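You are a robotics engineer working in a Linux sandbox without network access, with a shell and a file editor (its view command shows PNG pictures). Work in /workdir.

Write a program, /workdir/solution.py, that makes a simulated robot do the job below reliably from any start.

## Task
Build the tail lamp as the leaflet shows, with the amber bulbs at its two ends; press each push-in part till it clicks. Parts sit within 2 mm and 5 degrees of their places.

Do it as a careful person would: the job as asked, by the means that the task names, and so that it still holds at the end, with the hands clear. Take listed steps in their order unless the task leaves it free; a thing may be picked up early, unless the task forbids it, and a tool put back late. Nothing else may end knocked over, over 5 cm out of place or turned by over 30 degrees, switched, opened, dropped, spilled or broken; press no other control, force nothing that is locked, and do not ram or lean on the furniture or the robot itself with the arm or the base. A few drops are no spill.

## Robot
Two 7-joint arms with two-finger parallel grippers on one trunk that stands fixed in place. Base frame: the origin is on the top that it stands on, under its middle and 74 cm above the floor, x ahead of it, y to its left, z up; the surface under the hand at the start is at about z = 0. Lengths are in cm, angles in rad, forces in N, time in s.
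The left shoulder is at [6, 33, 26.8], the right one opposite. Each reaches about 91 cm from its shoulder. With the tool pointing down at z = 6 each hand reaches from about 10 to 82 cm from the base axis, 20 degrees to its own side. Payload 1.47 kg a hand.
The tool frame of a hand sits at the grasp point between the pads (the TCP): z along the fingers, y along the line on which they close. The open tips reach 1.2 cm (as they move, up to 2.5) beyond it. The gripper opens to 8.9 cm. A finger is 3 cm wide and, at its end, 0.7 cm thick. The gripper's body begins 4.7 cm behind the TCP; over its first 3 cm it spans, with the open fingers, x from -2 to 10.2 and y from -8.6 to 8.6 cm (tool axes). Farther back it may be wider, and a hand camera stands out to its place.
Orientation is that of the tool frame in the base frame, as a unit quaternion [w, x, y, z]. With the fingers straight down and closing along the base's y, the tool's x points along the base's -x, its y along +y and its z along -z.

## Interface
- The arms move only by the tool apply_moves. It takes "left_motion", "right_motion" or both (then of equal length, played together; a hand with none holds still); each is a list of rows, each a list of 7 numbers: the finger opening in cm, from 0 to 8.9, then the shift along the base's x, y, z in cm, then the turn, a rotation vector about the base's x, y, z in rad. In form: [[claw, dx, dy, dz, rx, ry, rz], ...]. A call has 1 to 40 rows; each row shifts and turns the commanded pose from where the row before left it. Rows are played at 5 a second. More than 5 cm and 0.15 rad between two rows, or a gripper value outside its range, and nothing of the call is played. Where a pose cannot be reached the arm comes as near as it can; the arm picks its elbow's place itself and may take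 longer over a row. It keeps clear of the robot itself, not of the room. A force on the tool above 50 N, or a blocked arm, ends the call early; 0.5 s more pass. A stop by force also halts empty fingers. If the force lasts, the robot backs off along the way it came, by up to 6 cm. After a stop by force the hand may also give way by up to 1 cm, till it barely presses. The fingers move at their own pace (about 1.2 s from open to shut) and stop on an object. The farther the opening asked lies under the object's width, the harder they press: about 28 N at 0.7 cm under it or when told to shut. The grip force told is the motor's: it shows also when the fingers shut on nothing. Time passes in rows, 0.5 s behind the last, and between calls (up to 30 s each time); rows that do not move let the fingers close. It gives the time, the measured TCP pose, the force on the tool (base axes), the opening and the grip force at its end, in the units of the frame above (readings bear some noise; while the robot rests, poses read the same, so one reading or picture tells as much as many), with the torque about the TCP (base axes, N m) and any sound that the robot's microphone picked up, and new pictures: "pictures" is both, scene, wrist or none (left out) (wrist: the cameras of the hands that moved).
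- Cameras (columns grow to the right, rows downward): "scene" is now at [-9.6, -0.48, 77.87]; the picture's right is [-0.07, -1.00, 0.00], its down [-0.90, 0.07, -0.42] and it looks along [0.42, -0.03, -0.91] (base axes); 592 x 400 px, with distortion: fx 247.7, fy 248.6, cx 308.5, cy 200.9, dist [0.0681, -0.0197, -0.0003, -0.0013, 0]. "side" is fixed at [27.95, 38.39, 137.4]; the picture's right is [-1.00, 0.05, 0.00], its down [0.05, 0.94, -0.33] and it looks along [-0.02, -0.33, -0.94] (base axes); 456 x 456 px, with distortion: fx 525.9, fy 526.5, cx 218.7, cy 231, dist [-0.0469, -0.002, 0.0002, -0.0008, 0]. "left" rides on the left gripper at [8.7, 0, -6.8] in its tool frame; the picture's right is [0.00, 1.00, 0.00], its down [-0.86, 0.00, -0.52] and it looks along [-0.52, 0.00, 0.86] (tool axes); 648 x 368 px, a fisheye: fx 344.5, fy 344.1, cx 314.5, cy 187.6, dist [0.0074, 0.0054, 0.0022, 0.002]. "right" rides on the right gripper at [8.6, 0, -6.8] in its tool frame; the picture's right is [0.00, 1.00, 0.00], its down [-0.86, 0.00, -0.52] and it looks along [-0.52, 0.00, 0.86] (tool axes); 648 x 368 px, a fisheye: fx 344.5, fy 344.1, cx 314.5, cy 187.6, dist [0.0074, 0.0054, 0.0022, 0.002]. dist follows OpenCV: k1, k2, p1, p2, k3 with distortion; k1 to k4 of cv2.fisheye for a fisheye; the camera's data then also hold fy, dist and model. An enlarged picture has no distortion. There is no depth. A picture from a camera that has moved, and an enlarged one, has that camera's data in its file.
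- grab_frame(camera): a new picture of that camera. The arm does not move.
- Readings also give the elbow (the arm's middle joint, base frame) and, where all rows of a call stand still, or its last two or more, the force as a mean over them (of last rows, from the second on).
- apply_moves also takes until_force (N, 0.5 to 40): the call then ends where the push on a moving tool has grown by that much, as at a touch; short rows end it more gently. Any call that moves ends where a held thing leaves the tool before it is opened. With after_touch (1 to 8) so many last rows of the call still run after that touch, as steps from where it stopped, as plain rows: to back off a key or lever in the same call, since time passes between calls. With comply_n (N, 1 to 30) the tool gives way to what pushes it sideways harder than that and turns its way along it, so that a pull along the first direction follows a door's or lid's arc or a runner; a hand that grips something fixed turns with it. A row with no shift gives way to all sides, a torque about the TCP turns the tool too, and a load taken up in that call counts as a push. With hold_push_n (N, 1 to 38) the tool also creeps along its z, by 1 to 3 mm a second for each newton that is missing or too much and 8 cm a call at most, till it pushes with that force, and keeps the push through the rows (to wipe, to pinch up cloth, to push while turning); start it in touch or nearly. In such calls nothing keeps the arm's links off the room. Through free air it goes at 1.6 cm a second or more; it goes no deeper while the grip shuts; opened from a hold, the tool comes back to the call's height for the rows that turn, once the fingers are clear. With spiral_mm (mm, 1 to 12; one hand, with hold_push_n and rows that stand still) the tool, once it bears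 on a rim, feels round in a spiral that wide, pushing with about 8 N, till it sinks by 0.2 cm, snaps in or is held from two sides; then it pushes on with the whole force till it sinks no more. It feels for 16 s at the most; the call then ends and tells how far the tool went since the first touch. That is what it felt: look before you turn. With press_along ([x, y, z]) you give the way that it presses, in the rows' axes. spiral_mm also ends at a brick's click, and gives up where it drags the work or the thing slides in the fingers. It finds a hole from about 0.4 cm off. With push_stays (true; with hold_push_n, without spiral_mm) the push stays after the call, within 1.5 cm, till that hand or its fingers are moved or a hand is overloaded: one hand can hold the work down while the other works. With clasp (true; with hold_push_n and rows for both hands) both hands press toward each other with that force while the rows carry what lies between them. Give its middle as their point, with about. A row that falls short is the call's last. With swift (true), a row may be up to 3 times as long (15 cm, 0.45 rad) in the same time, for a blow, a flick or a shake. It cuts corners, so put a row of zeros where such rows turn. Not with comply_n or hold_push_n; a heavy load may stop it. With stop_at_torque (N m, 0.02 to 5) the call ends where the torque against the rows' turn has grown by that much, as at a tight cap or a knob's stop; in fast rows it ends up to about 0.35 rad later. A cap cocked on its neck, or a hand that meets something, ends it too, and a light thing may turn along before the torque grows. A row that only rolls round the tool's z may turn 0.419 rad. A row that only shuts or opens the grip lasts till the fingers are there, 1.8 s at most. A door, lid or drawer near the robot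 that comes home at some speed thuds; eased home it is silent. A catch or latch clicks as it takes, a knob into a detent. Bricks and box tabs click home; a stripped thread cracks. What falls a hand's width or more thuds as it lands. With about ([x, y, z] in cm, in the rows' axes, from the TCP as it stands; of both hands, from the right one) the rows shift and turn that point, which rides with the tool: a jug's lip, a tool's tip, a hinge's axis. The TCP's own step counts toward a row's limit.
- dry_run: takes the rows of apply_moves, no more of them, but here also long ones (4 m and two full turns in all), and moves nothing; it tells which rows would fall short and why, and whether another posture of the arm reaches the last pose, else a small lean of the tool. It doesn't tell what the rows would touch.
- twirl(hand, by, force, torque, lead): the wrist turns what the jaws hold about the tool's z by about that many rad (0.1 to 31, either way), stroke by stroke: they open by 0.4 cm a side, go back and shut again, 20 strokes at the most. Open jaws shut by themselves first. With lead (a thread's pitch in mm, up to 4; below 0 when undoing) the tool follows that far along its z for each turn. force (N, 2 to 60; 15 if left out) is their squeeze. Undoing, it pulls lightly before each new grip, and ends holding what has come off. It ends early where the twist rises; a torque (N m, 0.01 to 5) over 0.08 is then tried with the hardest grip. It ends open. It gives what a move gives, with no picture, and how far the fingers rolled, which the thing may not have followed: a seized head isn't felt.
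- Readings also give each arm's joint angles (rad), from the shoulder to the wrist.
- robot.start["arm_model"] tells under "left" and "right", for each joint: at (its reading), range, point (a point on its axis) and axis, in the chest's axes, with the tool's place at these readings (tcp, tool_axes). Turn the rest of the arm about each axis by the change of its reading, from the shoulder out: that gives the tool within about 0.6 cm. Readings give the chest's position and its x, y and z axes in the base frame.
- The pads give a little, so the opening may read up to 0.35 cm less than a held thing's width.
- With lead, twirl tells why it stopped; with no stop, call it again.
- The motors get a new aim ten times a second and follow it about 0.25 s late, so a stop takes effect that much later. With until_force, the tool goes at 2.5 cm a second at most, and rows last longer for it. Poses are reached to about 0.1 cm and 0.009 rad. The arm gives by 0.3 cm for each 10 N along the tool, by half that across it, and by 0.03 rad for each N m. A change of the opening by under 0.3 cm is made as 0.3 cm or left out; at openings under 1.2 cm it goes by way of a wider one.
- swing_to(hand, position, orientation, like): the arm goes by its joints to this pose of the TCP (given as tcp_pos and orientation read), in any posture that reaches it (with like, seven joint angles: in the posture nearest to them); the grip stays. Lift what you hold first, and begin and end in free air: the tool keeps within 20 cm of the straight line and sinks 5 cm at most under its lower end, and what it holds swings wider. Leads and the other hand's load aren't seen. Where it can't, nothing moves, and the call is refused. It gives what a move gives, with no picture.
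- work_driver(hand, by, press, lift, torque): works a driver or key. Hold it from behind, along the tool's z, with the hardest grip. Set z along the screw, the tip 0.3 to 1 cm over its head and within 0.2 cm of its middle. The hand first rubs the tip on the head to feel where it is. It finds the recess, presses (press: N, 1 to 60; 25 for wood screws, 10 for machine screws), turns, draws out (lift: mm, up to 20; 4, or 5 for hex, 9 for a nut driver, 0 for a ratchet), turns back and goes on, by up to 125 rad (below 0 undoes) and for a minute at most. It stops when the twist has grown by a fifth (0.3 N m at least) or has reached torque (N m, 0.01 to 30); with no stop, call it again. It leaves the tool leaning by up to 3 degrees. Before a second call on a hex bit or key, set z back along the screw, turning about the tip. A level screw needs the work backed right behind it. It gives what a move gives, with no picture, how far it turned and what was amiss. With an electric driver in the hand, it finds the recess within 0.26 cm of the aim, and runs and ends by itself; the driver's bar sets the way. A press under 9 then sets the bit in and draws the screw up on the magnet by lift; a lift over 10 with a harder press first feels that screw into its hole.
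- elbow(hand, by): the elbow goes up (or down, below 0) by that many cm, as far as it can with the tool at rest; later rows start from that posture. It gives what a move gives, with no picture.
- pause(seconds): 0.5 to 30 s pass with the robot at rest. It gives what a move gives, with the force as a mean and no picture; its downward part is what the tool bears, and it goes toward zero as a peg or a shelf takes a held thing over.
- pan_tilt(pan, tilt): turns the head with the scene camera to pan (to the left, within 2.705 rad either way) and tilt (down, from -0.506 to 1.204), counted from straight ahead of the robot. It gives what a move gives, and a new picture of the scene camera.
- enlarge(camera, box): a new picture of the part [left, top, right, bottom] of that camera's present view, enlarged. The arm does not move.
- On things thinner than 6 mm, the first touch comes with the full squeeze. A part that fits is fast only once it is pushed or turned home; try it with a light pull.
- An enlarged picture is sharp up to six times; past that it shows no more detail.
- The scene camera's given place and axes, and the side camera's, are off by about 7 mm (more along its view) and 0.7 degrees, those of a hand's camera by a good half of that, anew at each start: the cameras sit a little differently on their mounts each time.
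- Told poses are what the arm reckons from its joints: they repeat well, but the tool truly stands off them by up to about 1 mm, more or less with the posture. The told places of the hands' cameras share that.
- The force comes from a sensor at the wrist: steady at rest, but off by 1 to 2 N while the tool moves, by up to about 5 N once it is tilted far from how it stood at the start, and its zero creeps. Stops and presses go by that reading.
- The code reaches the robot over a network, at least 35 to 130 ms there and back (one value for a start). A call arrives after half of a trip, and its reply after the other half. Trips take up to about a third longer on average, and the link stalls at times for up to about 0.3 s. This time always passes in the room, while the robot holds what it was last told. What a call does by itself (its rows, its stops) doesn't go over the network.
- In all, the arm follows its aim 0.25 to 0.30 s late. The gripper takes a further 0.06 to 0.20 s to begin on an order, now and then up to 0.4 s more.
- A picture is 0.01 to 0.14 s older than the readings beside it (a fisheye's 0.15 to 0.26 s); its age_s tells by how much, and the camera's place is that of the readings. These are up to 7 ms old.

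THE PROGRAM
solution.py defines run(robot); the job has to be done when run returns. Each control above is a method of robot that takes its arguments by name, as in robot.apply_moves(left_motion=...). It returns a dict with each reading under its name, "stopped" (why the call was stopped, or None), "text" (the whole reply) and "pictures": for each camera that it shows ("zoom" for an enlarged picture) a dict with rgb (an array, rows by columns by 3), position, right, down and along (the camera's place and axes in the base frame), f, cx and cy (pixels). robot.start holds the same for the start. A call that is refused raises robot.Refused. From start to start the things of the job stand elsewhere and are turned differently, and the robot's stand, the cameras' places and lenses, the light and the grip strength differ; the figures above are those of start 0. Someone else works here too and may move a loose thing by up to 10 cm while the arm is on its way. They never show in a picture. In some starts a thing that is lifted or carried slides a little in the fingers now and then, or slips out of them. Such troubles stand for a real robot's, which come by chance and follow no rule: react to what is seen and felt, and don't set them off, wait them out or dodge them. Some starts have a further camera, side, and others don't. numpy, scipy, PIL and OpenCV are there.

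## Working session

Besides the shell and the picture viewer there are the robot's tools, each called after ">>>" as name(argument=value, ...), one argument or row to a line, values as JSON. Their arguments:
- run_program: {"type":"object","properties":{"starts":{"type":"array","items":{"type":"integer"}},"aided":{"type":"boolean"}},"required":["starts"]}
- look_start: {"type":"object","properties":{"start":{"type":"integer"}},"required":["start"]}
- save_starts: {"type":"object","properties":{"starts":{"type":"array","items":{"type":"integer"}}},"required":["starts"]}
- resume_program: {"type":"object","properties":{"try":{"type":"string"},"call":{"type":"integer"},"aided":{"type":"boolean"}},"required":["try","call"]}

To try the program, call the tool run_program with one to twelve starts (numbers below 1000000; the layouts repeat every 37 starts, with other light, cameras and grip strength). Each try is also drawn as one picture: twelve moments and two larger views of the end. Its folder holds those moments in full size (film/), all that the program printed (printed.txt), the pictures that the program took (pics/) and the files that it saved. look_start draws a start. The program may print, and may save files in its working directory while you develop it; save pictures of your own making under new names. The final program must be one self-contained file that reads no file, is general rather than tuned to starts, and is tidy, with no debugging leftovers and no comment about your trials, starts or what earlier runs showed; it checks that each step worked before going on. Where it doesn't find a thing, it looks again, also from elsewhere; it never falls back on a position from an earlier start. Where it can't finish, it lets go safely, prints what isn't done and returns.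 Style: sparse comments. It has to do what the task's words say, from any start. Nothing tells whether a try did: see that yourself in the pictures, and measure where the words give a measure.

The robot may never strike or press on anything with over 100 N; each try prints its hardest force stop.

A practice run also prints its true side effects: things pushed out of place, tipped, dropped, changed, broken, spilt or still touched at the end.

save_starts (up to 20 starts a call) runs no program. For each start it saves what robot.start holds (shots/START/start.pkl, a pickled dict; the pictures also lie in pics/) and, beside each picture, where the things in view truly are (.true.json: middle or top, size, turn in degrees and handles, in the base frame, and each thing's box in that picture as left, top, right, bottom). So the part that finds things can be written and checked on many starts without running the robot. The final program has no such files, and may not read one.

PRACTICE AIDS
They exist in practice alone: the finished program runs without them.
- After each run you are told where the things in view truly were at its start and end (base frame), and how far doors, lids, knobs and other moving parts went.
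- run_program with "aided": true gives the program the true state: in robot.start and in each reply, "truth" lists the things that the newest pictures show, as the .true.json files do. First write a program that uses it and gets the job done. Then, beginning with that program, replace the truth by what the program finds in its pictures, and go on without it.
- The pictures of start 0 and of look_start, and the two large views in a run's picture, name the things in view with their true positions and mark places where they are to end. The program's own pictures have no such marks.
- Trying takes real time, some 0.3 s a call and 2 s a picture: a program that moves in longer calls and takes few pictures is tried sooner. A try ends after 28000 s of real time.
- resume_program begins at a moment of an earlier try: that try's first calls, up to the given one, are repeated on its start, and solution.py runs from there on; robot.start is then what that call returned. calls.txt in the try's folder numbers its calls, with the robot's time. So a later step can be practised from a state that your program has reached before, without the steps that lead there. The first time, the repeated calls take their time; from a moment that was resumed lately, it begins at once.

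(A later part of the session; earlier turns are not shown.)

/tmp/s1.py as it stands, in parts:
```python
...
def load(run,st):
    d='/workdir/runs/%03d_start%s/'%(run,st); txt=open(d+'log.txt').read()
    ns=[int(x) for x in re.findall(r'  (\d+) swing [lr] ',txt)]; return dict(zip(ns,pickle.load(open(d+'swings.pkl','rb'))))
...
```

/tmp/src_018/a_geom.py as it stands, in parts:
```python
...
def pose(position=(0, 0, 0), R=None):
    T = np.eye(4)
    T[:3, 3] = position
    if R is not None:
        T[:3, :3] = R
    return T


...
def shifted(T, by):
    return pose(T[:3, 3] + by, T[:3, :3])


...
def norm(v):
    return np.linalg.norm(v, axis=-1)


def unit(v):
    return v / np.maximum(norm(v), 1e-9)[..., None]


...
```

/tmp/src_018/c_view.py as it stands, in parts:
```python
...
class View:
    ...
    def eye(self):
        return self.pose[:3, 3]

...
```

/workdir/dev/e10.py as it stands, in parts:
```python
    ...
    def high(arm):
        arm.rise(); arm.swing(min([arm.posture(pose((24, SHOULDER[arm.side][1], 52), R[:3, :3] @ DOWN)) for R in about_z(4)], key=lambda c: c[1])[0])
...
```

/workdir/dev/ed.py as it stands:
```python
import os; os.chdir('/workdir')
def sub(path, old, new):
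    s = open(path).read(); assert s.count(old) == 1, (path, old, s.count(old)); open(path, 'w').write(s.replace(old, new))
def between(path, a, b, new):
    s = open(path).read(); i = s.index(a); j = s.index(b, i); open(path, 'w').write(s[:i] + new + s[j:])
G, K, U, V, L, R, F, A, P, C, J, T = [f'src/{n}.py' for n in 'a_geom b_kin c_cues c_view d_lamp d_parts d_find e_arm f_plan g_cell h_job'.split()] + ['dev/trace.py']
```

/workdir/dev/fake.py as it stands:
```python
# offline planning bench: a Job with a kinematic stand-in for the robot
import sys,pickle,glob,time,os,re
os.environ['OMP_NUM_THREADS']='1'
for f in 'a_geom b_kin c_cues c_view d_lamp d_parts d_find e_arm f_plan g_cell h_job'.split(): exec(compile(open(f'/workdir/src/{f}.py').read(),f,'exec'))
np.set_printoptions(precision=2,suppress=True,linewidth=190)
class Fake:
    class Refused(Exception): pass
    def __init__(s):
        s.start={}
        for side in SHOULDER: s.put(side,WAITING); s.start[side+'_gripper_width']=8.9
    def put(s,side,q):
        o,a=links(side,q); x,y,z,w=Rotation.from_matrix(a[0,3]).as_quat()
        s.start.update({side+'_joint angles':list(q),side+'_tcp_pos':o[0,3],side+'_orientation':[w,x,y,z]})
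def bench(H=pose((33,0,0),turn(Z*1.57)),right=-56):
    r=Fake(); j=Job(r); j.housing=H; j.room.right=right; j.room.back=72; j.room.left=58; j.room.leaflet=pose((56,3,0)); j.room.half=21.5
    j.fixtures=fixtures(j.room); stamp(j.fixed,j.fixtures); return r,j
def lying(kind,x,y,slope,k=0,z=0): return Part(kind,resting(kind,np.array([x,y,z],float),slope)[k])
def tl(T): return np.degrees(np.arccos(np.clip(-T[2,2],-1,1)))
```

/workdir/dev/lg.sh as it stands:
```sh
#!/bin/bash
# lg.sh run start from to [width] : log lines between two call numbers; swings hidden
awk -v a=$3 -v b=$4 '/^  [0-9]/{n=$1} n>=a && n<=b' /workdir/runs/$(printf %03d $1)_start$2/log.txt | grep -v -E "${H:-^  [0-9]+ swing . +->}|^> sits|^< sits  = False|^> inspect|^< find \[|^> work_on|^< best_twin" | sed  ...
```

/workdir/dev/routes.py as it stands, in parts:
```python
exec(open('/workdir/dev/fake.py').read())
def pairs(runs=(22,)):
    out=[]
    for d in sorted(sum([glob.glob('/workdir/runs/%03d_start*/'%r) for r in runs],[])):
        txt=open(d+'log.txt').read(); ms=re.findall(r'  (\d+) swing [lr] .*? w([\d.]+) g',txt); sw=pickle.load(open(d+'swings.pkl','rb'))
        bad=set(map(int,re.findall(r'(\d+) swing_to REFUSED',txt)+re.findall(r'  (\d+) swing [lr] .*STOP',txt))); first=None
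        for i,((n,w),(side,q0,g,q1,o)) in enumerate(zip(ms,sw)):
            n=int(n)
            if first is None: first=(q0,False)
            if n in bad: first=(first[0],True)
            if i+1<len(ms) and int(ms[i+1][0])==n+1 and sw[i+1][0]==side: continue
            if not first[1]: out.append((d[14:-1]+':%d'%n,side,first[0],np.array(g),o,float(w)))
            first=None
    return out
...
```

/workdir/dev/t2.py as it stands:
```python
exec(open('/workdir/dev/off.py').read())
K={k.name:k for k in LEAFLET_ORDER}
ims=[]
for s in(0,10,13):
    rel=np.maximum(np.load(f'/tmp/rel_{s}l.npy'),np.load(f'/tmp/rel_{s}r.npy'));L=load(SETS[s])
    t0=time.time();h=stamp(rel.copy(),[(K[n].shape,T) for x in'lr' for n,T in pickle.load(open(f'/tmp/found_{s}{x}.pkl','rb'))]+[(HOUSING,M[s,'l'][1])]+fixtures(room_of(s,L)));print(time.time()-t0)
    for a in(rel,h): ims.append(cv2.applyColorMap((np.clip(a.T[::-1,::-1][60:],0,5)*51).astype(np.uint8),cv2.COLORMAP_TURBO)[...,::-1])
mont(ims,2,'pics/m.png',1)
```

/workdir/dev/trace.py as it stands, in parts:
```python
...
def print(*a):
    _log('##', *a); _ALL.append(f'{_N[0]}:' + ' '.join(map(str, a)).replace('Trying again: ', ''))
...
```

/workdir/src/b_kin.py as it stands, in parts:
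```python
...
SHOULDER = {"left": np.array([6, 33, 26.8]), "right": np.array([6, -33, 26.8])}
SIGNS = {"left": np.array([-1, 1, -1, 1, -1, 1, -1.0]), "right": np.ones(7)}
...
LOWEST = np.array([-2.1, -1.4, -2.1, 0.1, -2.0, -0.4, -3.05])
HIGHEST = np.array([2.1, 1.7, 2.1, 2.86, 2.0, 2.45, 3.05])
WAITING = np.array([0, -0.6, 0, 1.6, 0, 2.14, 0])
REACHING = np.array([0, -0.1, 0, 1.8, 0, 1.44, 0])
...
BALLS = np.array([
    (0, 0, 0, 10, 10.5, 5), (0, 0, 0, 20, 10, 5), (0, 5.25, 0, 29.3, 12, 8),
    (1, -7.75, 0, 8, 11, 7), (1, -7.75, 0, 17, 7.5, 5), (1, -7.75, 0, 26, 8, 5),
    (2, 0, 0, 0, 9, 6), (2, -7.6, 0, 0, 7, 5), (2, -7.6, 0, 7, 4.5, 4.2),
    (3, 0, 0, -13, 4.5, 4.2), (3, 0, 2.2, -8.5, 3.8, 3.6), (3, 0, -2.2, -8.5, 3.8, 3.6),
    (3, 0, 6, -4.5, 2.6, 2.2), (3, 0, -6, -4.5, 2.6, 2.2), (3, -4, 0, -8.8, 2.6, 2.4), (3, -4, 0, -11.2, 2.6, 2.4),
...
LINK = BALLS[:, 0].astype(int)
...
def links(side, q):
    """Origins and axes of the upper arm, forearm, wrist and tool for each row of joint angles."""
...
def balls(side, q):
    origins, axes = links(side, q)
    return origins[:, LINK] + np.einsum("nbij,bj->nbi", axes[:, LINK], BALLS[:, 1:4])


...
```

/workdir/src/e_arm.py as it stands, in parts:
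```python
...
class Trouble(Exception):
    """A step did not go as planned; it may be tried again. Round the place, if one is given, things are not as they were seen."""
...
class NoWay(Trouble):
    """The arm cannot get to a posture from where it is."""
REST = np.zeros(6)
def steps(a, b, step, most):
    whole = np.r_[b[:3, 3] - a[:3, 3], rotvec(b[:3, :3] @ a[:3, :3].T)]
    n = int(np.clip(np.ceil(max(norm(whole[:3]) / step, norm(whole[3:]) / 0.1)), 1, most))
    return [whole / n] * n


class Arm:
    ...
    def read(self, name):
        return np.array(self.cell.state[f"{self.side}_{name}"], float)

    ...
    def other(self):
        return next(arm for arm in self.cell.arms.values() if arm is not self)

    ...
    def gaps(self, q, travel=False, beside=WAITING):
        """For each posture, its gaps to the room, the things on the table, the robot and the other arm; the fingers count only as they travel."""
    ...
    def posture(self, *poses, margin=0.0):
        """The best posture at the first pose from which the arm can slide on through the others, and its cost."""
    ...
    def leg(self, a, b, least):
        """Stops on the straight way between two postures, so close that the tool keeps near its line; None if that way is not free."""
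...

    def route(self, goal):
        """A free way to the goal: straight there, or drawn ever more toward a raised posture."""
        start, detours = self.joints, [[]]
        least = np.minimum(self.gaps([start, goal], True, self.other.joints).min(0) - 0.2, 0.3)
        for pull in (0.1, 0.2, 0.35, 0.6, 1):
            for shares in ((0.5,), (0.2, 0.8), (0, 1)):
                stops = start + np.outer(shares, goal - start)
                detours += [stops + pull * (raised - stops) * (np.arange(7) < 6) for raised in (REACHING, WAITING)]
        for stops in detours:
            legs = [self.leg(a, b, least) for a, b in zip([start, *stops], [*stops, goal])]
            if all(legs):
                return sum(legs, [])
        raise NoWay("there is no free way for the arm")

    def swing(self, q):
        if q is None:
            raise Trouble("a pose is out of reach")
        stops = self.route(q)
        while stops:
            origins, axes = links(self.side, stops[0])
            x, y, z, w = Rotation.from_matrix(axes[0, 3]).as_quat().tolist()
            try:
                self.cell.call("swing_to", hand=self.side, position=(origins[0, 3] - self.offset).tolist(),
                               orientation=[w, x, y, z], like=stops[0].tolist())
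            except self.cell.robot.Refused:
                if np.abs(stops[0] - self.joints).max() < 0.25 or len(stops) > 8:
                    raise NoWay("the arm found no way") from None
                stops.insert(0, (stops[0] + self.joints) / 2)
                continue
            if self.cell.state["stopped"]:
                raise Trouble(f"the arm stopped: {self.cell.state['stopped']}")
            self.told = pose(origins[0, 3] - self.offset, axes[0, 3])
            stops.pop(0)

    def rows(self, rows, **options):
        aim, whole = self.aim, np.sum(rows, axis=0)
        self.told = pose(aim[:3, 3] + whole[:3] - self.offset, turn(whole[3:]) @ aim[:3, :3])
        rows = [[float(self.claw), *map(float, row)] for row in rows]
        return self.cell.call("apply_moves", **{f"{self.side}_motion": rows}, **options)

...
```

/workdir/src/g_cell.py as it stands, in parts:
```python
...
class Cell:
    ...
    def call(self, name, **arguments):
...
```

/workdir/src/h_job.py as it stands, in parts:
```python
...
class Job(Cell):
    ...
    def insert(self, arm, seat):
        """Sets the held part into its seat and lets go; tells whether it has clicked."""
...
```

```bash
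cd /workdir && cat > /tmp/s4.py <<'E'
exec(open('/workdir/dev/fake.py').read())
ok=[];bad=[]
for f in sorted(glob.glob('/workdir/runs/*/swings.pkl')):
    txt=open(f.replace('swings.pkl','log.txt')).read()
    ref=set(int(x) for x in re.findall(r'(\d+) swing_to REFUSED',txt)); ns=[int(x) for x in re.findall(r'  (\d+) swing [lr] ',txt)]
    sw=pickle.load(open(f,'rb'))
    for n,(side,q0,goal,q1,oth) in zip(ns,sw):
        sg=SIGNS[side]; (bad if n in ref else ok).append((f[14:-11]+':%d'%n,q0*sg,np.array(goal)*sg,q1*sg))
G=np.array([o[2] for o in ok]); Q=np.array([o[3] for o in ok]); S0=np.array([o[1] for o in ok]); B=np.array([o[2] for o in bad])
for lo in np.arange(2.7,3.05,0.04):
    m=(G[:,3]>=lo)&(G[:,3]<lo+.04); mb=(B[:,3]>=lo)&(B[:,3]<lo+.04); ms=(S0[:,3]>=lo)&(S0[:,3]<lo+.04)
    print('%.2f goal ok %d (landed>%.2f: %d) refused %d; starts ok %d'%(lo,m.sum(),lo-.02,(Q[m,3]>lo-.02).sum(),mb.sum(),ms.sum()))
for o in bad:
    if o[2][3]>2.8: print(o[0],o[1],o[2],links('right',o[2])[0][0,3].round(0))
print([ (o[0],o[2].round(2)) for o in ok if o[2][3]>2.86][:8])
E
python /tmp/s4.py | cut -c1-600 | head -50
```

```text
2.70 goal ok 328 (landed>2.68: 328) refused 9; starts ok 335
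2.74 goal ok 296 (landed>2.72: 296) refused 4; starts ok 292
2.78 goal ok 224 (landed>2.76: 224) refused 1; starts ok 220
2.82 goal ok 78 (landed>2.80: 78) refused 3; starts ok 80
2.86 goal ok 92 (landed>2.84: 92) refused 12; starts ok 86
2.90 goal ok 98 (landed>2.88: 98) refused 11; starts ok 87
2.94 goal ok 46 (landed>2.92: 46) refused 12; starts ok 55
2.98 goal ok 0 (landed>2.96: 0) refused 0; starts ok 4
3.02 goal ok 0 (landed>3.00: 0) refused 0; starts ok 0
018_start0:685 [-1.11  0.62  1.9   2.55 -0.45  1.81  0.94] [-1.32  1.03  2.13  2.89 -0.65  1.78  0.37] [ 15. -29.  12.]
018_start0:687 [-1.21  0.83  2.01  2.72 -0.55  1.8   0.67] [-1.32  1.03  2.13  2.89 -0.65  1.78  0.37] [ 15. -29.  12.]
018_start0:689 [-1.25  0.94  2.06  2.8  -0.6   1.8   0.53] [-1.32  1.03  2.13  2.89 -0.65  1.78  0.37] [ 15. -29.  12.]
018_start0:705 [ 1.31 -0.81 -0.35  2.51 -0.05  1.46 -0.42] [ 1.57 -1.24 -1.06  2.9  -0.67  1.81  0.62] [ 15. -29.  12.]
018_start0:707 [ 1.38 -0.98 -0.66  2.7  -0.32  1.62  0.04] [ 1.57 -1.24 -1.06  2.9  -0.67  1.81  0.62] [ 15. -29.  12.]
018_start0:709 [ 1.43 -1.07 -0.83  2.8  -0.47  1.69  0.29] [ 1.57 -1.24 -1.06  2.9  -0.67  1.81  0.62] [ 15. -29.  12.]
018_start0:711 [ 1.44 -1.08 -0.89  2.85 -0.53  1.71  0.39] [ 1.57 -1.24 -1.06  2.9  -0.67  1.81  0.62] [ 15. -29.  12.]
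018_start0:723 [ 0.86 -0.82 -0.42  2.92 -0.24  1.31 -0.34] [-0.96 -1.39  1.11  2.89  0.73  1.92 -0.72] [ 15. -30.  12.]
018_start0:725 [-0.02 -1.1   0.33  2.91  0.23  1.61 -0.5 ] [-0.96 -1.39  1.11  2.89  0.73  1.92 -0.72] [ 15. -30.  12.]
018_start0:727 [-0.43 -1.2   0.68  2.9   0.45  1.74 -0.56] [-0.96 -1.39  1.11  2.89  0.73  1.92 -0.72] [ 15. -30.  12.]
018_start0:729 [-0.67 -1.27  0.87  2.9   0.57  1.81 -0.61] [-0.96 -1.39  1.11  2.89  0.73  1.92 -0.72] [ 15. -30.  12.]
018_start0:730 [-0.67 -1.27  0.87  2.9   0.57  1.81 -0.61] [-0.81 -1.33  0.99  2.9   0.65  1.87 -0.66] [ 16. -29.  13.]
018_start1:408 [ 0.72  0.17 -1.46  2.47 -1.22  1.18  0.79] [ 1.68  0.61 -1.85  2.96 -0.65  0.78  2.36] [ 20. -56.  11.]
018_start1:410 [ 1.19  0.43 -1.65  2.72 -0.9   0.95  1.55] [ 1.68  0.61 -1.85  2.96 -0.65  0.78  2.36] [ 20. -56.  11.]
018_start1:411 [ 1.19  0.43 -1.65  2.72 -0.9   0.95  1.55] [ 1.44  0.52 -1.75  2.84 -0.78  0.87  1.95] [ 21. -59.  12.]
018_start1:413 [ 1.31  0.53 -1.68  2.78 -0.79  0.88  1.72] [ 1.44  0.52 -1.75  2.84 -0.78  0.87  1.95] [ 21. -59.  12.]
018_start1:886 [-1.58 -1.19 -0.59  2.9   1.09  1.15 -2.94] [-0.59 -0.8  -1.5   2.94  0.45  0.74 -2.5 ] [ 18. -58.  12.]
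018_start1:888 [-1.07 -1.01 -1.06  2.92  0.75  0.93 -2.71] [-0.59 -0.8  -1.5   2.94  0.45  0.74 -2.5 ] [ 18. -58.  12.]
018_start1:890 [-0.81 -0.92 -1.29  2.93  0.58  0.82 -2.59] [-0.59 -0.8  -1.5   2.94  0.45  0.74 -2.5 ] [ 18. -58.  12.]
018_start1:928 [-1.58 -1.03 -0.34  2.92  1.34  1.29 -1.48] [-0.59 -0.8  -1.5   2.94  0.44  0.74 -2.5 ] [ 18. -58.  12.]
018_start1:930 [-1.07 -0.93 -0.93  2.93  0.88  1.   -1.98] [-0.59 -0.8  -1.5   2.94  0.44  0.74 -2.5 ] [ 18. -58.  12.]
018_start1:932 [-0.82 -0.88 -1.22  2.94  0.65  0.86 -2.22] [-0.59 -0.8  -1.5   2.94  0.44  0.74 -2.5 ] [ 18. -58.  12.]
018_start1:933 [-0.82 -0.88 -1.22  2.94  0.65  0.86 -2.22] [-0.7  -0.84 -1.36  2.94  0.55  0.8  -2.36] [ 18. -59.  16.]
018_start1:975 [ 1.17  1.08 -1.46  2.13  0.47  2.49  0.74] [ 1.53  1.66 -2.21  2.95  0.77  2.01  1.17] [ 17. -37.  13.]
018_start1:977 [ 1.35  1.36 -1.83  2.54  0.62  2.24  0.96] [ 1.53  1.66 -2.21  2.95  0.77  2.01  1.17] [ 17. -37.  13.]
018_start1:979 [ 1.44  1.51 -2.02  2.75  0.7   2.13  1.06] [ 1.53  1.66 -2.21  2.95  0.77  2.01  1.17] [ 17. -37.  13.]
018_start1:1023 [ 1.59  0.92 -1.77  1.91  0.01  1.97  1.3 ] [ 1.53  1.65 -2.21  2.95  0.77  2.    1.17] [ 17. -38.  13.]
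018_start16:991 [-2.1  -1.19  0.83  2.96  0.79  1.32  1.7 ] [-0.97 -0.73 -1.11  2.92  1.33  1.74  2.4 ] [ 19. -56.  41.]
018_start16:993 [-1.51 -0.97 -0.16  2.94  1.05  1.51  2.07] [-0.97 -0.73 -1.11  2.92  1.33  1.74  2.4 ] [ 19. -56.  41.]
018_start16:995 [-1.23 -0.85 -0.64  2.93  1.19  1.62  2.24] [-0.97 -0.73 -1.11  2.92  1.33  1.74  2.4 ] [ 19. -56.  41.]
018_start7:591 [-0.74 -0.64  0.84  2.7   0.45  1.27 -1.35] [-1.84 -1.02  0.96  2.93  0.95  1.92 -0.32] [ 23. -34.  12.]
018_start7:593 [-1.23 -0.78  0.83  2.83  0.66  1.55 -0.79] [-1.84 -1.02  0.96  2.93  0.95  1.92 -0.32] [ 23. -34.  12.]
018_start7:595 [-1.46 -0.84  0.83  2.89  0.78  1.68 -0.51] [-1.84 -1.02  0.96  2.93  0.95  1.92 -0.32] [ 23. -34.  12.]
018_start7:597 [-1.58 -0.87  0.82  2.92  0.83  1.75 -0.37] [-1.84 -1.02  0.96  2.93  0.95  1.92 -0.32] [ 23. -34.  12.]
018_start7:599 [-1.64 -0.89  0.82  2.94  0.86  1.77 -0.3 ] [-1.84 -1.02  0.96  2.93  0.95  1.92 -0.32] [ 23. -34.  12.]
018_start7:624 [-1.23 -0.79  0.82  2.54  0.98  1.96  0.65] [-1.86 -1.04  0.98  2.93  0.96  1.95  2.8 ] [ 23. -34.  12.]
018_start7:626 [-1.54 -0.9   0.89  2.74  0.96  1.94  1.73] [-1.86 -1.04  0.98  2.93  0.96  1.95  2.8 ] [ 23. -34.  12.]
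018_start7:627 [-1.54 -0.9   0.89  2.74  0.96  1.94  1.73] [-1.7  -0.97  0.94  2.83  0.96  1.95  2.27] [ 26. -32.  15.]
[('018_start0:284', array([ 0.32, -1.05, -0.71,  2.92, -0.64,  1.22, -2.45])), ('018_start0:294', array([ 0.44, -0.92, -0.96,  2.93, -0.85,  1.04, -2.6 ])), ('018_start0:340', array([ 0.63, -0.99, -0.65,  2.93, -0.58,  1.17, -2.65])), ('018_start0:344', array([ 0.76, -0.81, -0.84,  2.9 , -0.72,  0.99,  0.82])), ('018_start0:359', array([ 0.48, -1.01, -0.77,  2.88, -0.69,  1.21,  1.86])), ('018_start0:365', array([ 0.54, -1.14, -0.71,  2.95, -0.67,  1.29, -2.21])), ('018_start0:369', array([-1.11, -1.14,  1.02,  2.93,  0.96,  1.25, -0.77])), ('018_start0:513', array([-0.26, -1.01,  0.75,  2.94,
```

```bash
cd /workdir && cat > /tmp/s5.py <<'E'
exec(open('/tmp/s4.py').read().split('for lo in')[0])
def feats(q):
    q=np.atleast_2d(q); o,a=links('right',q); p=balls('right',q); sh=SHOULDER['right']; r=BALLS[:,5]
    el=o[:,1]; u=unit(el-sh)
    t=np.clip(((p-sh)*u[:,None]).sum(2),0,29.8); up=norm(p-sh-t[...,None]*u[:,None])-r
    col=np.hypot(np.hypot(p[...,0]-sh[0],p[...,1]-sh[1]),np.maximum(p[...,2]-sh[2],0))-r
    s=norm(p-sh)-r
    f0=o[:,1]+a[:,1]@np.array([-7.75,0,8]); f1=o[:,2]; v=unit(f1-f0); t=np.clip(((p-f0[:,None])*v[:,None]).sum(2),0,26); fo=norm(p-f0[:,None]-t[...,None]*v[:,None])-r
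    H=LINK==3; W=LINK==2
    return np.c_[col[:,H].min(1),col[:,W].min(1),s[:,H].min(1),s[:,W].min(1),up[:,H].min(1),up[:,W].min(1),fo[:,H].min(1),col[:,LINK==1].min(1),el[:,2]]
print('      colH colW shH shW upH upW foreH colF elbowz')
F=feats(G); print(np.sort(F,0)[[0,2,5,10,20,40,100]].round(1))
seen=[]
for n,q0,g,q1 in bad:
    if np.abs(g-q0).max()>0.45 or any(np.abs(g-s).max()<0.1 for s in seen): continue
    seen.append(g); print(n[1:3]+n[9:],g,feats(g)[0].round(1),'%.2f'%np.abs(G-g).max(1).min())
E
python /tmp/s5.py | sed -E 's/ +/ /g'
```

```text
 colH colW shH shW upH upW foreH colF elbowz
[[ 5.8 12.4 8.3 12.7 5.8 12.7 4.6 13.3 21.5]
 [ 6. 12.5 8.9 13. 7.7 13. 7.3 13.3 23.5]
 [ 6.3 13.3 9.3 13.3 8.7 13.3 8.5 13.3 27.8]
 [ 8.3 13.3 9.5 13.3 9.3 13.3 9.3 13.4 30. ]
 [ 9. 13.4 10.2 13.4 9.6 13.4 9.7 13.4 34.8]
 [ 9.5 13.6 11.1 13.7 10.8 13.7 9.7 13.8 37.2]
 [10.9 14.6 12.6 14.6 12.5 14.5 9.7 14.5 42.3]]
180:687 [-1.32 1.03 2.13 2.89 -0.65 1.78 0.37] [ 7.9 15.2 10.8 15.3 10.8 15.3 9.8 15.1 44.3] 0.15
180:709 [ 1.57 -1.24 -1.06 2.9 -0.67 1.81 0.62] [ 8.9 15. 10.2 15. 10.2 15. 9.8 15. 38.8] 0.17
180:729 [-0.96 -1.39 1.11 2.89 0.73 1.92 -0.72] [ 8.6 14.5 9.9 14.5 9.9 14.5 9.8 15. 34.4] 0.23
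180:730 [-0.81 -1.33 0.99 2.9 0.65 1.87 -0.66] [ 8.5 14.3 9.3 14.3 9.3 14.3 9.8 14.9 36.6] 0.12
180:748 [-0.88 0.87 1.62 2.64 -0.57 1.85 -2.6 ] [10. 20.7 10.5 21.4 10.3 21.4 9.8 21.6 46. ] 0.20
181:411 [ 1.44 0.52 -1.75 2.84 -0.78 0.87 1.95] [21.5 16.9 23.7 16.9 23.7 16.7 10. 16.5 52.7] 0.20
181:890 [-0.59 -0.8 -1.5 2.94 0.45 0.74 -2.5 ] [18.1 13.8 21.7 13.8 21.7 13.8 10. 13.8 47.6] 0.24
181:933 [-0.7 -0.84 -1.36 2.94 0.55 0.8 -2.36] [19.3 13.9 21.6 13.9 21.6 13.9 10. 13.9 47.2] 0.15
181:977 [ 1.53 1.66 -2.21 2.95 0.77 2.01 1.17] [ 7.1 12.7 9.8 12.7 9.7 12.7 9.8 13.5 27.3] 0.01
1816:607 [-0.19 -1.18 0.91 2.73 0.63 1.67 2.75] [10.6 20. 10.6 20. 10.6 19.4 9.9 19.3 41. ] 0.16
1816:627 [ 0.46 0.59 1.26 2.04 -0.91 1.48 -0.42] [36.6 38.5 38. 38.5 36.7 29. 9.9 29.3 50.2] 0.20
187:480 [-0.85 -0.71 1.16 2.73 0.46 1.6 2.7 ] [ 8.9 20.1 9.4 20.1 9.4 19.4 9.9 19.3 50.4] 0.23
187:481 [-0.87 -0.7 1.11 2.72 0.46 1.59 2.56] [ 9.1 20.3 9.4 20.3 9.4 19.6 9.9 19.5 50.7] 0.13
187:595 [-1.84 -1.02 0.96 2.93 0.95 1.92 -0.32] [ 9. 14.1 13.1 14.1 13.1 14.1 9.8 14. 44.8] 0.13
187:628 [-1.62 -0.93 0.92 2.78 0.96 1.94 2. ] [ 9.5 18.5 10.2 18.5 10.2 18.1 9.8 17.9 46.8] 0.28
187:629 [-1.58 -0.91 0.9 2.76 0.96 1.94 1.87] [10.3 19.2 11. 19.2 11. 18.7 9.8 18.5 47.2] 0.14
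187:644 [ 0.64 -0.15 -0.82 2.32 1.49 2.82 -1.95] [28.7 31.4 28.7 31.4 15.6 26.2 6.4 26.7 56.3] 0.00
187:647 [ 0.86 0.16 -1.18 2.34 1.55 2.97 -1.72] [28. 30.8 28. 30.8 14.6 25.1 3. 26.5 55.4] 0.19
187:650 [ 0.72 0.08 -1.01 2.34 1.53 2.93 -1.78] [28.2 31. 28.2 31. 14.7 25.4 3.8 26.6 55.8] 0.08
209:8 [-0.06 0.22 -0.08 2.76 1.53 2.15 -2.95] [23.7 18.8 24.2 19.3 21.9 18.9 9.7 18.7 54.2] 0.00
221:616 [ 0.88 0.3 -1.25 2.64 0.21 1.53 2.06] [10.9 21.8 15.4 22.8 15.4 21.6 9.9 21.7 54.3] 0.22
2210:801 [-0.67 0.62 0.8 2.64 -0.59 1.86 1.22] [ 5.1 15.6 14.9 21.4 14.9 21.4 9.8 21.5 48.6] 0.19
2210:926 [-0.8 0.61 0.87 2.64 -0.53 1.8 1.39] [ 5.6 16.2 14.6 21.6 14.6 21.5 9.8 21.5 48.8] 0.29
2210:927 [-0.66 0.48 0.69 2.64 -0.49 1.76 1.53] [ 7.7 16.8 13.7 21.9 13.7 21.5 9.8 21.6 50.9] 0.16
2216:834 [-0.17 0.47 0.8 2.58 -0.3 1.66 -0.1 ] [ 8.7 20.1 16.3 23.9 16.3 22.8 9.9 23. 51.3] 0.32
2216:835 [ 0.05 0.28 0.58 2.58 -0.21 1.59 -0.31] [10.3 21.8 16.7 24.4 16.7 22.8 9.9 23.1 53.7] 0.22
223:560 [-1.48 1.01 1.71 2.71 -0.66 1.85 0.3 ] [ 8.9 19.1 14.2 19.7 14.2 19.7 9.8 19.7 42.9] 0.22
227:265 [ 0.95 0.41 -0.96 2.63 0.42 1.41 0.86] [ 9.7 22.1 17.5 23.1 17.5 21.8 9.9 21.9 52.5] 0.23
227:735 [-0.37 0.72 -1.42 2.08 0.83 1.1 0.42] [41.1 37.4 42.2 37.4 40.6 28.9 10. 28.9 48.2] 0.08
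```

```bash
cd /workdir && cat > /tmp/e2.py <<'E'
exec(open('/workdir/dev/ed.py').read())
sub(K,'2.1, 2.86, 2.0','2.1, 3.02, 2.0')
between(A,'    def route(self','    def swing(','''    def lifted(self, q, height):
        """A posture near q with the tool at least that high."""
        for _ in range(3):
            z = links(self.side, q + np.vstack([np.zeros(7), 0.01 * np.eye(7)]))[0][:, 3, 2]
            slope = (z[1:] - z[0]) / 0.01
            q = np.clip(q + slope * max(height - z[0], 0) / (slope @ slope), LOWEST, HIGHEST - 0.06)
        return q

    def route(self, goal):
        """A free way to the goal: straight there, or by stops that are lifted and drawn ever more toward a raised posture."""
        start = self.joints
        least = np.minimum(self.gaps([start, goal], True, self.other.joints).min(0) - 0.2, 0.3)
        height = links(self.side, [start, goal])[0][:, 3, 2].min() + 5
        detours = [[]] + [[q + pull * (raised - q) * (np.arange(7) < 6) for q in start + np.outer(shares, goal - start)]
                          for pull in (0, 0.1, 0.2, 0.35, 0.6, 1) for shares in ((0.5,), (0.2, 0.5, 0.8), (0, 0.5, 1))
                          for raised in (REACHING, WAITING)]
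        for k, stops in enumerate(detours + 8 * detours[1:]):
            shaken = 0.25 * (k >= len(detours))
            stops, legs = [self.lifted(q + self.cell.random.normal(0, shaken, 7), height) for q in stops], []
            for a, b in zip([start, *stops], [*stops, goal]):
                legs.append(all(legs) and self.leg(a, b, least))
            if all(legs):
                return sum(legs, [])
        raise NoWay("there is no free way for the arm")

''')
E
python /tmp/e2.py && python dev/routes.py 1 | tail -25 | cut -c1-230
```

```text
022_start3:519 right [ 0.12 -0.83 -0.97  2.8  -0.36  1.19  1.71] [-1.5  -1.21  1.15  2.74  0.85  1.67 -0.62] [ 24. -45.  12.  25. -37.  12.] [-5.1  5.1  0.2 24.4  7.7  9.5  0.6]
022_start9:587 left [-1.02  1.53  1.98  2.79 -1.16  1.68 -1.87] [-0.3  -0.98  1.09  2.77  0.92  1.18  0.57] [23. 52. 12. 26. 52. 12.] [-0.2  5.4  5.2 34.6  0.9 15.   0.6]
2454 [   2 2075  224   64   83    0    6] len 0.74 0.005s each
```

```bash
cd /workdir && cat > /tmp/e3.py <<'E'
exec(open('/workdir/dev/ed.py').read())
between(A,'    def swing(self','    def rows(','''    def swing(self, q):
        """Goes to a posture. A stretch that the robot refuses is halved, and a short one is done in rows."""
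        if q is None:
            raise Trouble("a pose is out of reach")
        stops, refusals = self.route(q), 0
        while stops:
            origins, axes = links(self.side, stops[0])
            T = pose(origins[0, 3], axes[0, 3])
            x, y, z, w = Rotation.from_matrix(T[:3, :3]).as_quat().tolist()
            try:
                self.cell.call("swing_to", hand=self.side, position=(T[:3, 3] - self.offset).tolist(),
                               orientation=[w, x, y, z], like=stops[0].tolist())
                self.told = shifted(T, -self.offset)
            except self.cell.robot.Refused:
                refusals += 1
                if refusals > 16:
                    raise NoWay("the arm found no way") from None
                if np.abs(stops[0] - self.joints).max() > 0.3:
                    stops.insert(0, (stops[0] + self.joints) / 2)
                    continue
                self.rows(steps(self.aim, T, 1.5, 20) + [REST])
            if self.cell.state["stopped"]:
                raise Trouble(f"the arm stopped: {self.cell.state['stopped']}")
            if np.abs(stops.pop(0) - self.joints).max() > 0.5 or norm((self.tool - T)[:3, 3]) > 1.5:
                raise NoWay("the arm did not get where it should")

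''')
E
python /tmp/e3.py; sh dev/lg.sh 22 1 600 727 210 | grep -v -E "^ [0-9]+ swing_to|^< find_held|^< refit" | cut -c1-210
```

```text
 600 l [0 0 1] -> [23.25 -13.31 11.76] t1 F[0.1 0.3 -0.5] w0.00 g20 
< inspect = [right [V119 V120 V121]] <round reflector [23.8 -37.82 1.8 ] t0 y0 s0.50>
< direct <round reflector [23.8 -37.82 1.8 ] t0 y0 s0.50> {[33.14 -7.12 1.8 ] t0 y32} = [3.29 {[0.48 -0.37 3.64] t160 y142} 3.18 {[33.14 -7.12 2.05] t0 y-20}] pitch -20 tip [-0.19 0.14 1.32] pick tilt 20
> pick right <round reflector [23.8 -37.82 1.8 ] t0 y0 s0.50> {[0.48 -0.37 3.64] t160 y142} 3.18
 613 r [0 0 0] -> [27.11 -41.53 13.22] t17 F[0.5 0.4 0.4] w3.84 g0 
## Trying again: the arm found no way.
 619 r [0 0 4.17] -> [16.74 -37 12.98] t58 F[0.7 0.1 -0.3] w3.84 g0 
 620 r [0 0 0] -> [16.75 -37 12.97] t58 F[0.8 0.1 -0.1] w8.83 g0 
< inspect = [right [V122 V123 V124]] <round reflector [23.79 -37.83 1.81] t0 y0 s0.50>
< direct <round reflector [23.79 -37.83 1.81] t0 y0 s0.50> {[33.14 -7.12 1.8 ] t0 y32} = [3.10 {[0.49 -0.37 3.64] t160 y-37} 3.18 {[33.14 -7.12 2.05] t0 y-21}] pitch 20 tip [-0.19 0.14 1.32] pick tilt 20
< direct <round reflector [23.79 -37.83 1.81] t0 y0 s0.50> {[33.14 -7.12 1.8 ] t0 y32} = [2.16 {[0.03 -0.22 3.58] t170 y-82} 3.18 {[33.14 -7.12 2.05] t0 y24}] pitch -10 tip [0.09 -0.64 1.15] pick tilt 10
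> pick left <round reflector [23.79 -37.83 1.81] t0 y0 s0.50> {[0.03 -0.22 3.58] t170 y-82} 3.18
 633 l [0 0 0] -> [26.05 32.93 54.3 ] t0 F[0.1 0.4 -0.5] w3.88 g0 
 637 l [0.16 -0.16 -6.93]  -> [24 -38.19 4.43] t10 F[0.1 0.6 -0.7] w3.88 g0 
 638 l [0 0 0] -> [24.01 -38.19 4.43] t10 F[0.1 0.4 -0.5] w3.12 g27 
 639 l [0 0 7.82] -> [24.01 -38.21 12.26] t10 F[0 0.3 -0.7] w3.12 g27 
> insert left {[5.84 -5.34 1.8 ] t0 y0}
> line_up left {[5.84 -5.34 1.8 ] t0 y0} 0
< line_up = [{[33.26 -7.3 5.32] t169 y-65} False]
 646 l [-0.08 0.19 -7.43]  -> [33.26 -7.29 5.48] t11 F[0 0.5 0.1] w3.12 g26 STOP touch 
 647 l [0 0 0] hold_push_n=5 -> [33.28 -7.31 5.47] t11 F[0.1 0.9 4.4] w3.12 g27 
 648 l [0 0 0] -> [33.27 -7.3 5.48] t11 F[0 0.5 -0.5] w3.72 g0 
 649 l [0 0 6.17] -> [33.2 -7.17 11.36] t11 F[0 0.5 -0.5] w3.72 g0 
< insert = False
> press left round reflector {[5.84 -5.34 1.8 ] t0 y0}
 650 l [0 0 0] -> [33.2 -7.18 11.35] t11 F[0 0.5 -0.5] w0.00 g21 
 652 l [0 0 -5.62]  -> [33.08 -6.93 6.17] t0 F[-0.1 0.5 0 ] w0.00 g22 STOP touch 
 653 l [0 0 0] hold_push_n=32 -> [33.09 -6.95 6.02] t0 F[-2.7 3 31.2] w0.00 g22 HEARD snap 
 654 l [0.36 -0.54 6.52] -> [33.04 -6.81 10.57] t1 F[0 0.3 -0.7] w0.00 g20 
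< press = True
< work_on = True
 655 l [0 0 1] -> [33.06 -6.79 11.64] t1 F[0.1 0.5 -0.5] w0.00 g20 
 656 l [0 0 0] -> [33.07 -6.78 11.62] t1 F[0 0.5 -0.5] w8.83 g0 
< inspect = [left [V127 V128 V129]] <grommet [15.93 39.26 0.93] t1 y-0 s0.46>
< direct <grommet [15.93 39.26 0.93] t1 y-0 s0.46> {[13.08 -13.2 1.45] t0 y32} = None
< direct <grommet [15.93 39.26 0.93] t1 y-0 s0.46> {[13.08 -13.2 1.45] t0 y32} = None
> restage left <grommet [15.93 39.26 0.93] t1 y-0 s0.46> {[-14.4 0 1.45] t0 y0}
< direct <grommet [22.95 9.3 0.93] t0 y-166 s1.00> {[13.08 -13.2 1.45] t0 y32} = [2.08 {[-0.1 0.39 3.38] t180 y-75} 2.20 {[13.08 -13.2 1.69] t0 y107}] pitch -0 tip [-0.1 0.39 0.87] pick tilt 0
> pick left <grommet [15.93 39.26 0.93] t1 y-0 s0.46> {[0.2 0.06 3.51] t140 y16} 2.20
 666 l [0 0 1] -> [18.89 42.93 13.21] t32 F[0.1 0.5 -0.6] w8.83 g0 
 667 l [0 0 0] -> [18.88 42.93 13.2 ] t32 F[0.1 0.4 -0.6] w2.89 g0 
 669 l [0 -0.01 -8.09]  -> [16.16 39.37 3.44] t41 F[0.1 0.5 -0.5] w2.83 g0 
 670 l [0 0 0] -> [16.16 39.36 3.43] t41 F[0 0.4 -0.6] w1.96 g8 
 671 l [0 0 8.59] -> [16.16 39.37 11.97] t41 F[0 0.4 -0.7] w1.96 g9 
> set_down left {[22.77 9.19 3.51] t140 y-150}
 673 l [0 0 -9.17]  -> [22.74 9.17 3.39] t40 F[0 0.3 -0.1] w1.96 g9 STOP touch 
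 674 l [0 0 0] -> [22.74 9.18 3.38] t40 F[0 0.3 -0.5] w3.00 g0 
 675 l [0 0 8.21] -> [22.75 9.24 11.63] t40 F[0 0.4 -0.6] w3.00 g0 
< restage = True
< work_on = False
 676 l [0 0 0] -> [22.77 9.23 11.62] t40 F[0 0.4 -0.6] w8.87 g0 
< inspect = [left [V130 V131 V132]] <grommet [22.98 9.21 0.9 ] t1 y0 s1.00>
< direct <grommet [22.98 9.21 0.9 ] t1 y0 s1.00> {[13.08 -13.2 1.45] t0 y32} = [2.04 {[-0.3 0.26 3.38] t180 y-40} 2.20 {[13.08 -13.2 1.69] t0 y73}] pitch -0 tip [-0.3 0.26 0.87] pick tilt 1
> pick left <grommet [22.98 9.21 0.9 ] t1 y0 s1.00> {[-0.3 0.26 3.38] t180 y-40} 2.20
 686 l [0 0 0] -> [24.55 10.22 11.54] t0 F[0 0.4 -0.8] w2.93 g0 
 688 l [0 0 -7.83]  -> [22.72 9.39 3.31] t2 F[0 0.4 -0.8] w2.93 g0 
 689 l [0 0 0] -> [22.73 9.38 3.33] t2 F[-0.1 0.5 -0.5] w1.92 g6 
 690 l [0 0 8.68] -> [22.72 9.41 12.04] t2 F[0 0.4 -0.8] w1.92 g6 
> insert left {[-14.4 0 1.45] t0 y0}
> line_up left {[-14.4 0 1.45] t0 y0} 0
< line_up = [{[12.99 -13.68 4.81] t180 y37} False]
 697 l [0.27 -0.25 -7.69]  -> [12.96 -13.63 4.92] t1 F[0 0.7 0 ] w2.13 g14 STOP touch 
 698 l [0 0 0] hold_push_n=5 -> [12.96 -13.64 4.9 ] t1 F[-0.2 1.7 5.7] w2.13 g14 
 699 l [0 0 0] -> [12.96 -13.63 4.9 ] t1 F[0 0.5 -0.8] w2.53 g0 
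 700 l [0 0 6.5] -> [12.92 -13.58 11.16] t1 F[0 0.4 -0.9] w2.53 g0 
< insert = False
> press left grommet {[-14.4 0 1.45] t0 y0}
 701 l [0 0 0] -> [12.92 -13.58 11.16] t1 F[0 0.5 -0.9] w0.00 g20 
 703 l [0 0 -6.06]  -> [12.96 -13.69 5.75] t0 F[0.2 0.7 -0.1] w0.00 g22 STOP touch 
 704 l [0 0 0] hold_push_n=32 -> [12.92 -13.72 5.62] t1 F[-1 3.6 32.1] w0.00 g22 HEARD snap 
 705 l [0.09 -0.64 6.95] -> [12.99 -13.58 10.8 ] t1 F[-0.1 0.5 -0.8] w0.00 g20 
< press = True
< work_on = True
 706 l [0 0 1] -> [12.98 -13.6 11.83] t1 F[0.1 0.4 -0.8] w0.00 g20 
 707 l [0 0 0] -> [12.97 -13.6 11.82] t1 F[0 0.5 -0.9] w8.87 g0 
< inspect = [left [V135 V136 V137]] <grommet [15.25 29.98 0.93] t179 y0 s0.40>
< direct <grommet [15.25 29.98 0.93] t179 y0 s0.40> {[37.65 1.9 1.45] t0 y32} = None
< direct <grommet [15.25 29.98 0.93] t179 y0 s0.40> {[37.65 1.9 1.45] t0 y32} = None
> restage left <grommet [15.25 29.98 0.93] t179 y0 s0.40> {[14.4 0 1.45] t0 y0}
< restage = False
> make_room <grommet [15.25 29.98 0.93] t179 y0 s0.40>
## Trying again: the fingers find no way to the grommet.
 719 l [0 0 1.89] -> [19.92 25.63 13.88] t31 F[0.1 0.5 -0.7] w8.87 g0 
< inspect = [left [V138 V139 V140]] <grommet [15.23 29.98 0.89] t179 y-0 s0.40>
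< direct <grommet [15.23 29.98 0.89] t179 y-0 s0.40> {[37.65 1.9 1.45] t0 y32} = None
< direct <grommet [15.23 29.98 0.89] t179 y-0 s0.40> {[37.65 1.9 1.45] t0 y32} = None
> restage left <grommet [15.23 29.98 0.89] t179 y-0 s0.40> {[14.4 0 1.45] t0 y0}
< restage = False
> make_room <grommet [15.23 29.98 0.89] t179 y-0 s0.40>
## Trying again: the fingers find no way to the grommet.
```

```bash
cd /workdir && python dev/lv.py 22 1:135,136,137,127,128,129 s=.55; cat /tmp/t2.py
```

```text
exec(open('/workdir/dev/fake.py').read())
r,j=bench()
j.fitted=[Part(k,s) for k in LEAFLET_ORDER[:8] for s in k.seats]
def trial(part,seat):
    j.loose=[part]; t=time.time(); txt=''
    arms=j.arms_for(part.middle,part.kind.side); terr=j.terrain(part)
    txt+='views '+' '.join('%.2f'%spread(a.side,Planner(a,terr).viewpoints(part.middle,20.5,3),part.middle) for a in arms)
    for a in arms:
        p=Planner(a,terr).direct(part,j.housing@seat); txt+=f' | {a.side[0]} direct '+('-' if not p else '%.1f t%.0f'%(p[0],tl(part.pose@p[1])))
        if p: continue
        got=[]
        j.pick=lambda arm,part,g,w: got.append((arm.side[0],round(tl(part.pose@g)))); j.set_down=lambda arm,T: got.append((T[:3,3].round(0),round(tl(T))))
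        if a is arms[1]: j.restage(arms[0],part,seat); txt+=f' restage {got}'
    print(part.kind.name,part.middle.round(1),'t%.0f'%np.degrees(tilt(part.pose)),txt,'%.1fs'%(time.time()-t),flush=True)
for x,y in ((14.7,37.4),(15,29),(18,33),(22,40)):
    for s in (0,1.17,np.pi): trial(lying(GROMMET,x,y,s),GROMMET.seats[0])
for x,y in ((17,-37),(22.6,-48.2)): trial(lying(REFLECTOR,x,y,.65),REFLECTOR.seats[0]); trial(lying(REFLECTOR,x,y,np.pi),REFLECTOR.seats[0])
j.fitted=[Part(k,s) for k in LEAFLET_ORDER[:10] for s in k.seats]
for x,y in ((17,-37),(30,-30)):
    for k in (0,2,4):
        p=lying(RELAY,x,y,TAU/4,k); p.pose=p.pose@pose(R=turn(Z*k*.37)); trial(p,RELAY.seats[0])
j.fitted=[Part(k,s) for k in LEAFLET_ORDER[:1] for s in k.seats]
for kind in (AMBER,SMALL_BULB):
  for x,y in ((17,37),(30,30)):
    for s in (0,.5,TAU/4): trial(lying(kind,x,y,s,1),kind.seats[0])
```

View /workdir/pics/m.png

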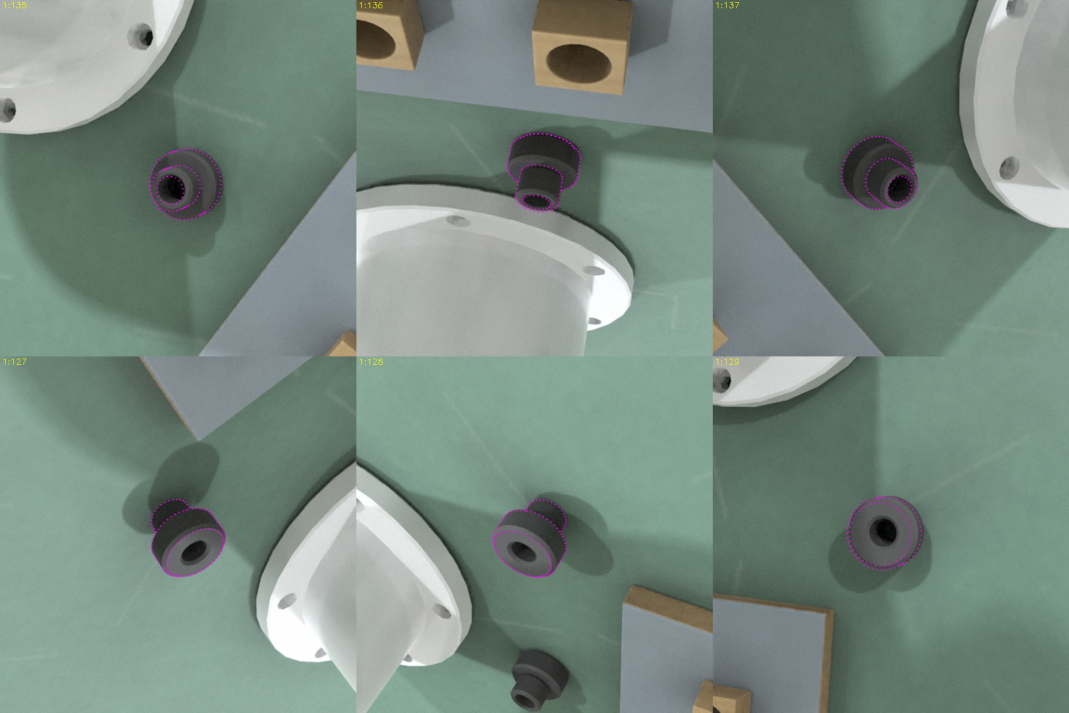

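```bash
cd /workdir && python /tmp/t2.py | cut -c1-200
```

```text
grommet [14.7 37.4  0.9] t0 views 0.67 0.21 | l direct 3.9 t40 | r direct - restage [('l', 40), (array([34., 22.,  4.]), 40)] 3.9s
grommet [14.7 37.4  1. ] t67 views 0.67 0.21 | l direct 3.6 t57 | r direct - restage [('l', 57), (array([35., 23.,  3.]), 10)] 1.4s
grommet [14.7 37.4  0.9] t180 views 0.67 0.21 | l direct - | r direct - restage [('l', 40), (array([34., 22.,  4.]), 40)] 4.1s
grommet [15.  29.   0.9] t0 views 0.77 0.66 | l direct 4.0 t40 | r direct 3.9 t40 2.1s
grommet [15. 29.  1.] t67 views 0.77 0.66 | l direct 3.5 t57 | r direct 3.7 t57 0.5s
grommet [15.  29.   0.9] t180 views 0.77 0.66 | l direct - | r direct - restage [('l', 40), (array([34., 22.,  4.]), 40)] 3.3s
grommet [18.  33.   0.9] t0 views 0.84 0.46 | l direct 3.3 t30 | r direct 3.3 t30 2.8s
grommet [18. 33.  1.] t67 views 0.84 0.46 | l direct 3.2 t57 | r direct 3.9 t27 0.6s
grommet [18.  33.   0.9] t180 views 0.84 0.46 | l direct - | r direct - restage [('l', 60), (array([36., 22.,  3.]), 20)] 1.6s
grommet [22.  40.   0.9] t0 views 0.63 0.63 | l direct 3.0 t20 | r direct 2.4 t10 2.0s
grommet [22. 40.  1.] t67 views 0.63 0.63 | l direct 3.1 t57 | r direct - restage [('l', 57), (array([34., 21.,  3.]), 10)] 1.1s
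grommet [22.  40.   0.9] t180 views 0.63 0.63 | l direct - | r direct - restage [('l', 60), (array([36., 22.,  3.]), 20)] 1.8s
round reflector [ 17. -37.   1.] t37 views 0.66 0.51 | r direct - | l direct - restage [('r', 57), (array([ 31., -21.,   3.]), 17)] 3.3s
round reflector [ 17. -37.   1.] t180 views 0.66 0.51 | r direct - | l direct - restage [('r', 60), (array([ 34., -22.,   3.]), 23)] 2.4s
round reflector [ 22.6 -48.2   1. ] t37 views 0.46 0.00 | r direct - | l direct - restage [('r', 22), (array([ 33., -22.,   4.]), 17)] 4.5s
round reflector [ 22.6 -48.2   1. ] t180 views 0.46 0.00 | r direct - | l direct - restage [('r', 50), (array([ 34., -22.,   3.]), 33)] 2.9s
relay [ 17.  -37.    1.5] t90 views 0.66 0.42 | r direct - | l direct - restage [('r', 50), (array([ 34., -25.,   3.]), 50)] 3.1s
relay [ 17.  -37.    1.5] t90 views 0.66 0.42 | r direct 2.9 t61 | l direct 2.1 t52 0.8s
relay [ 17.  -37.    1.5] t90 views 0.66 0.42 | r direct - | l direct - restage [('r', 33), (array([ 33., -23.,   4.]), 30)] 1.3s
relay [ 30.  -30.    1.5] t90 views 0.63 0.61 | r direct - | l direct - restage [('r', 10), (array([ 32., -23.,   3.]), 10)] 2.2s
relay [ 30.  -30.    1.5] t90 views 0.63 0.61 | r direct 2.8 t61 | l direct 1.6 t50 0.5s
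relay [ 30.  -30.    1.5] t90 views 0.63 0.61 | r direct 1.8 t50 | l direct 1.7 t42 0.3s
amber bulb [17.  37.   1.9] t0 views 0.66 0.42 | l direct - | r direct - restage [('l', 30), (array([34., 22.,  4.]), 30)] 2.6s
amber bulb [17. 37.  2.] t29 views 0.66 0.42 | l direct 1.4 t29 | r direct - restage [('l', 29), (array([33., 23.,  4.]), 0)] 2.4s
amber bulb [17. 37.  1.] t90 views 0.69 0.51 | l direct - | r direct - restage [('l', 60), (array([34., 21.,  4.]), 30)] 0.6s
amber bulb [30.  30.   1.9] t0 views 0.63 0.61 | l direct 1.2 t0 | r direct 1.0 t0 0.5s
amber bulb [30. 30.  2.] t29 views 0.63 0.61 | l direct 1.2 t29 | r direct - restage [('l', 19), (array([33., 22.,  4.]), 10)] 2.0s
amber bulb [30. 30.  1.] t90 views 0.63 0.61 | l direct - | r direct - restage [('l', 60), (array([34., 21.,  4.]), 30)] 0.4s
small bulb [17.  37.   1.2] t0 views 0.66 0.51 | l direct - | r direct - restage [('l', 30), (array([34., 21.,  3.]), 30)] 2.9s
small bulb [17.  37.   1.3] t29 views 0.66 0.51 | l direct 1.4 t29 | r direct - restage [('l', 29), (array([34., 22.,  3.]), 0)] 2.2s
small bulb [17.  37.   0.6] t90 views 0.69 0.51 | l direct - | r direct - restage [('l', 60), (array([35., 21.,  3.]), 30)] 0.7s
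small bulb [30.  30.   1.2] t0 views 0.63 0.61 | l direct 1.2 t0 | r direct 1.0 t0 0.7s
small bulb [30.  30.   1.3] t29 views 0.63 0.61 | l direct 1.1 t29 | r direct - restage [('l', 19), (array([33., 21.,  3.]), 10)] 1.9s
small bulb [30.  30.   0.6] t90 views 0.63 0.61 | l direct - | r direct - restage [('l', 60), (array([35., 21.,  3.]), 30)] 0.5s
```

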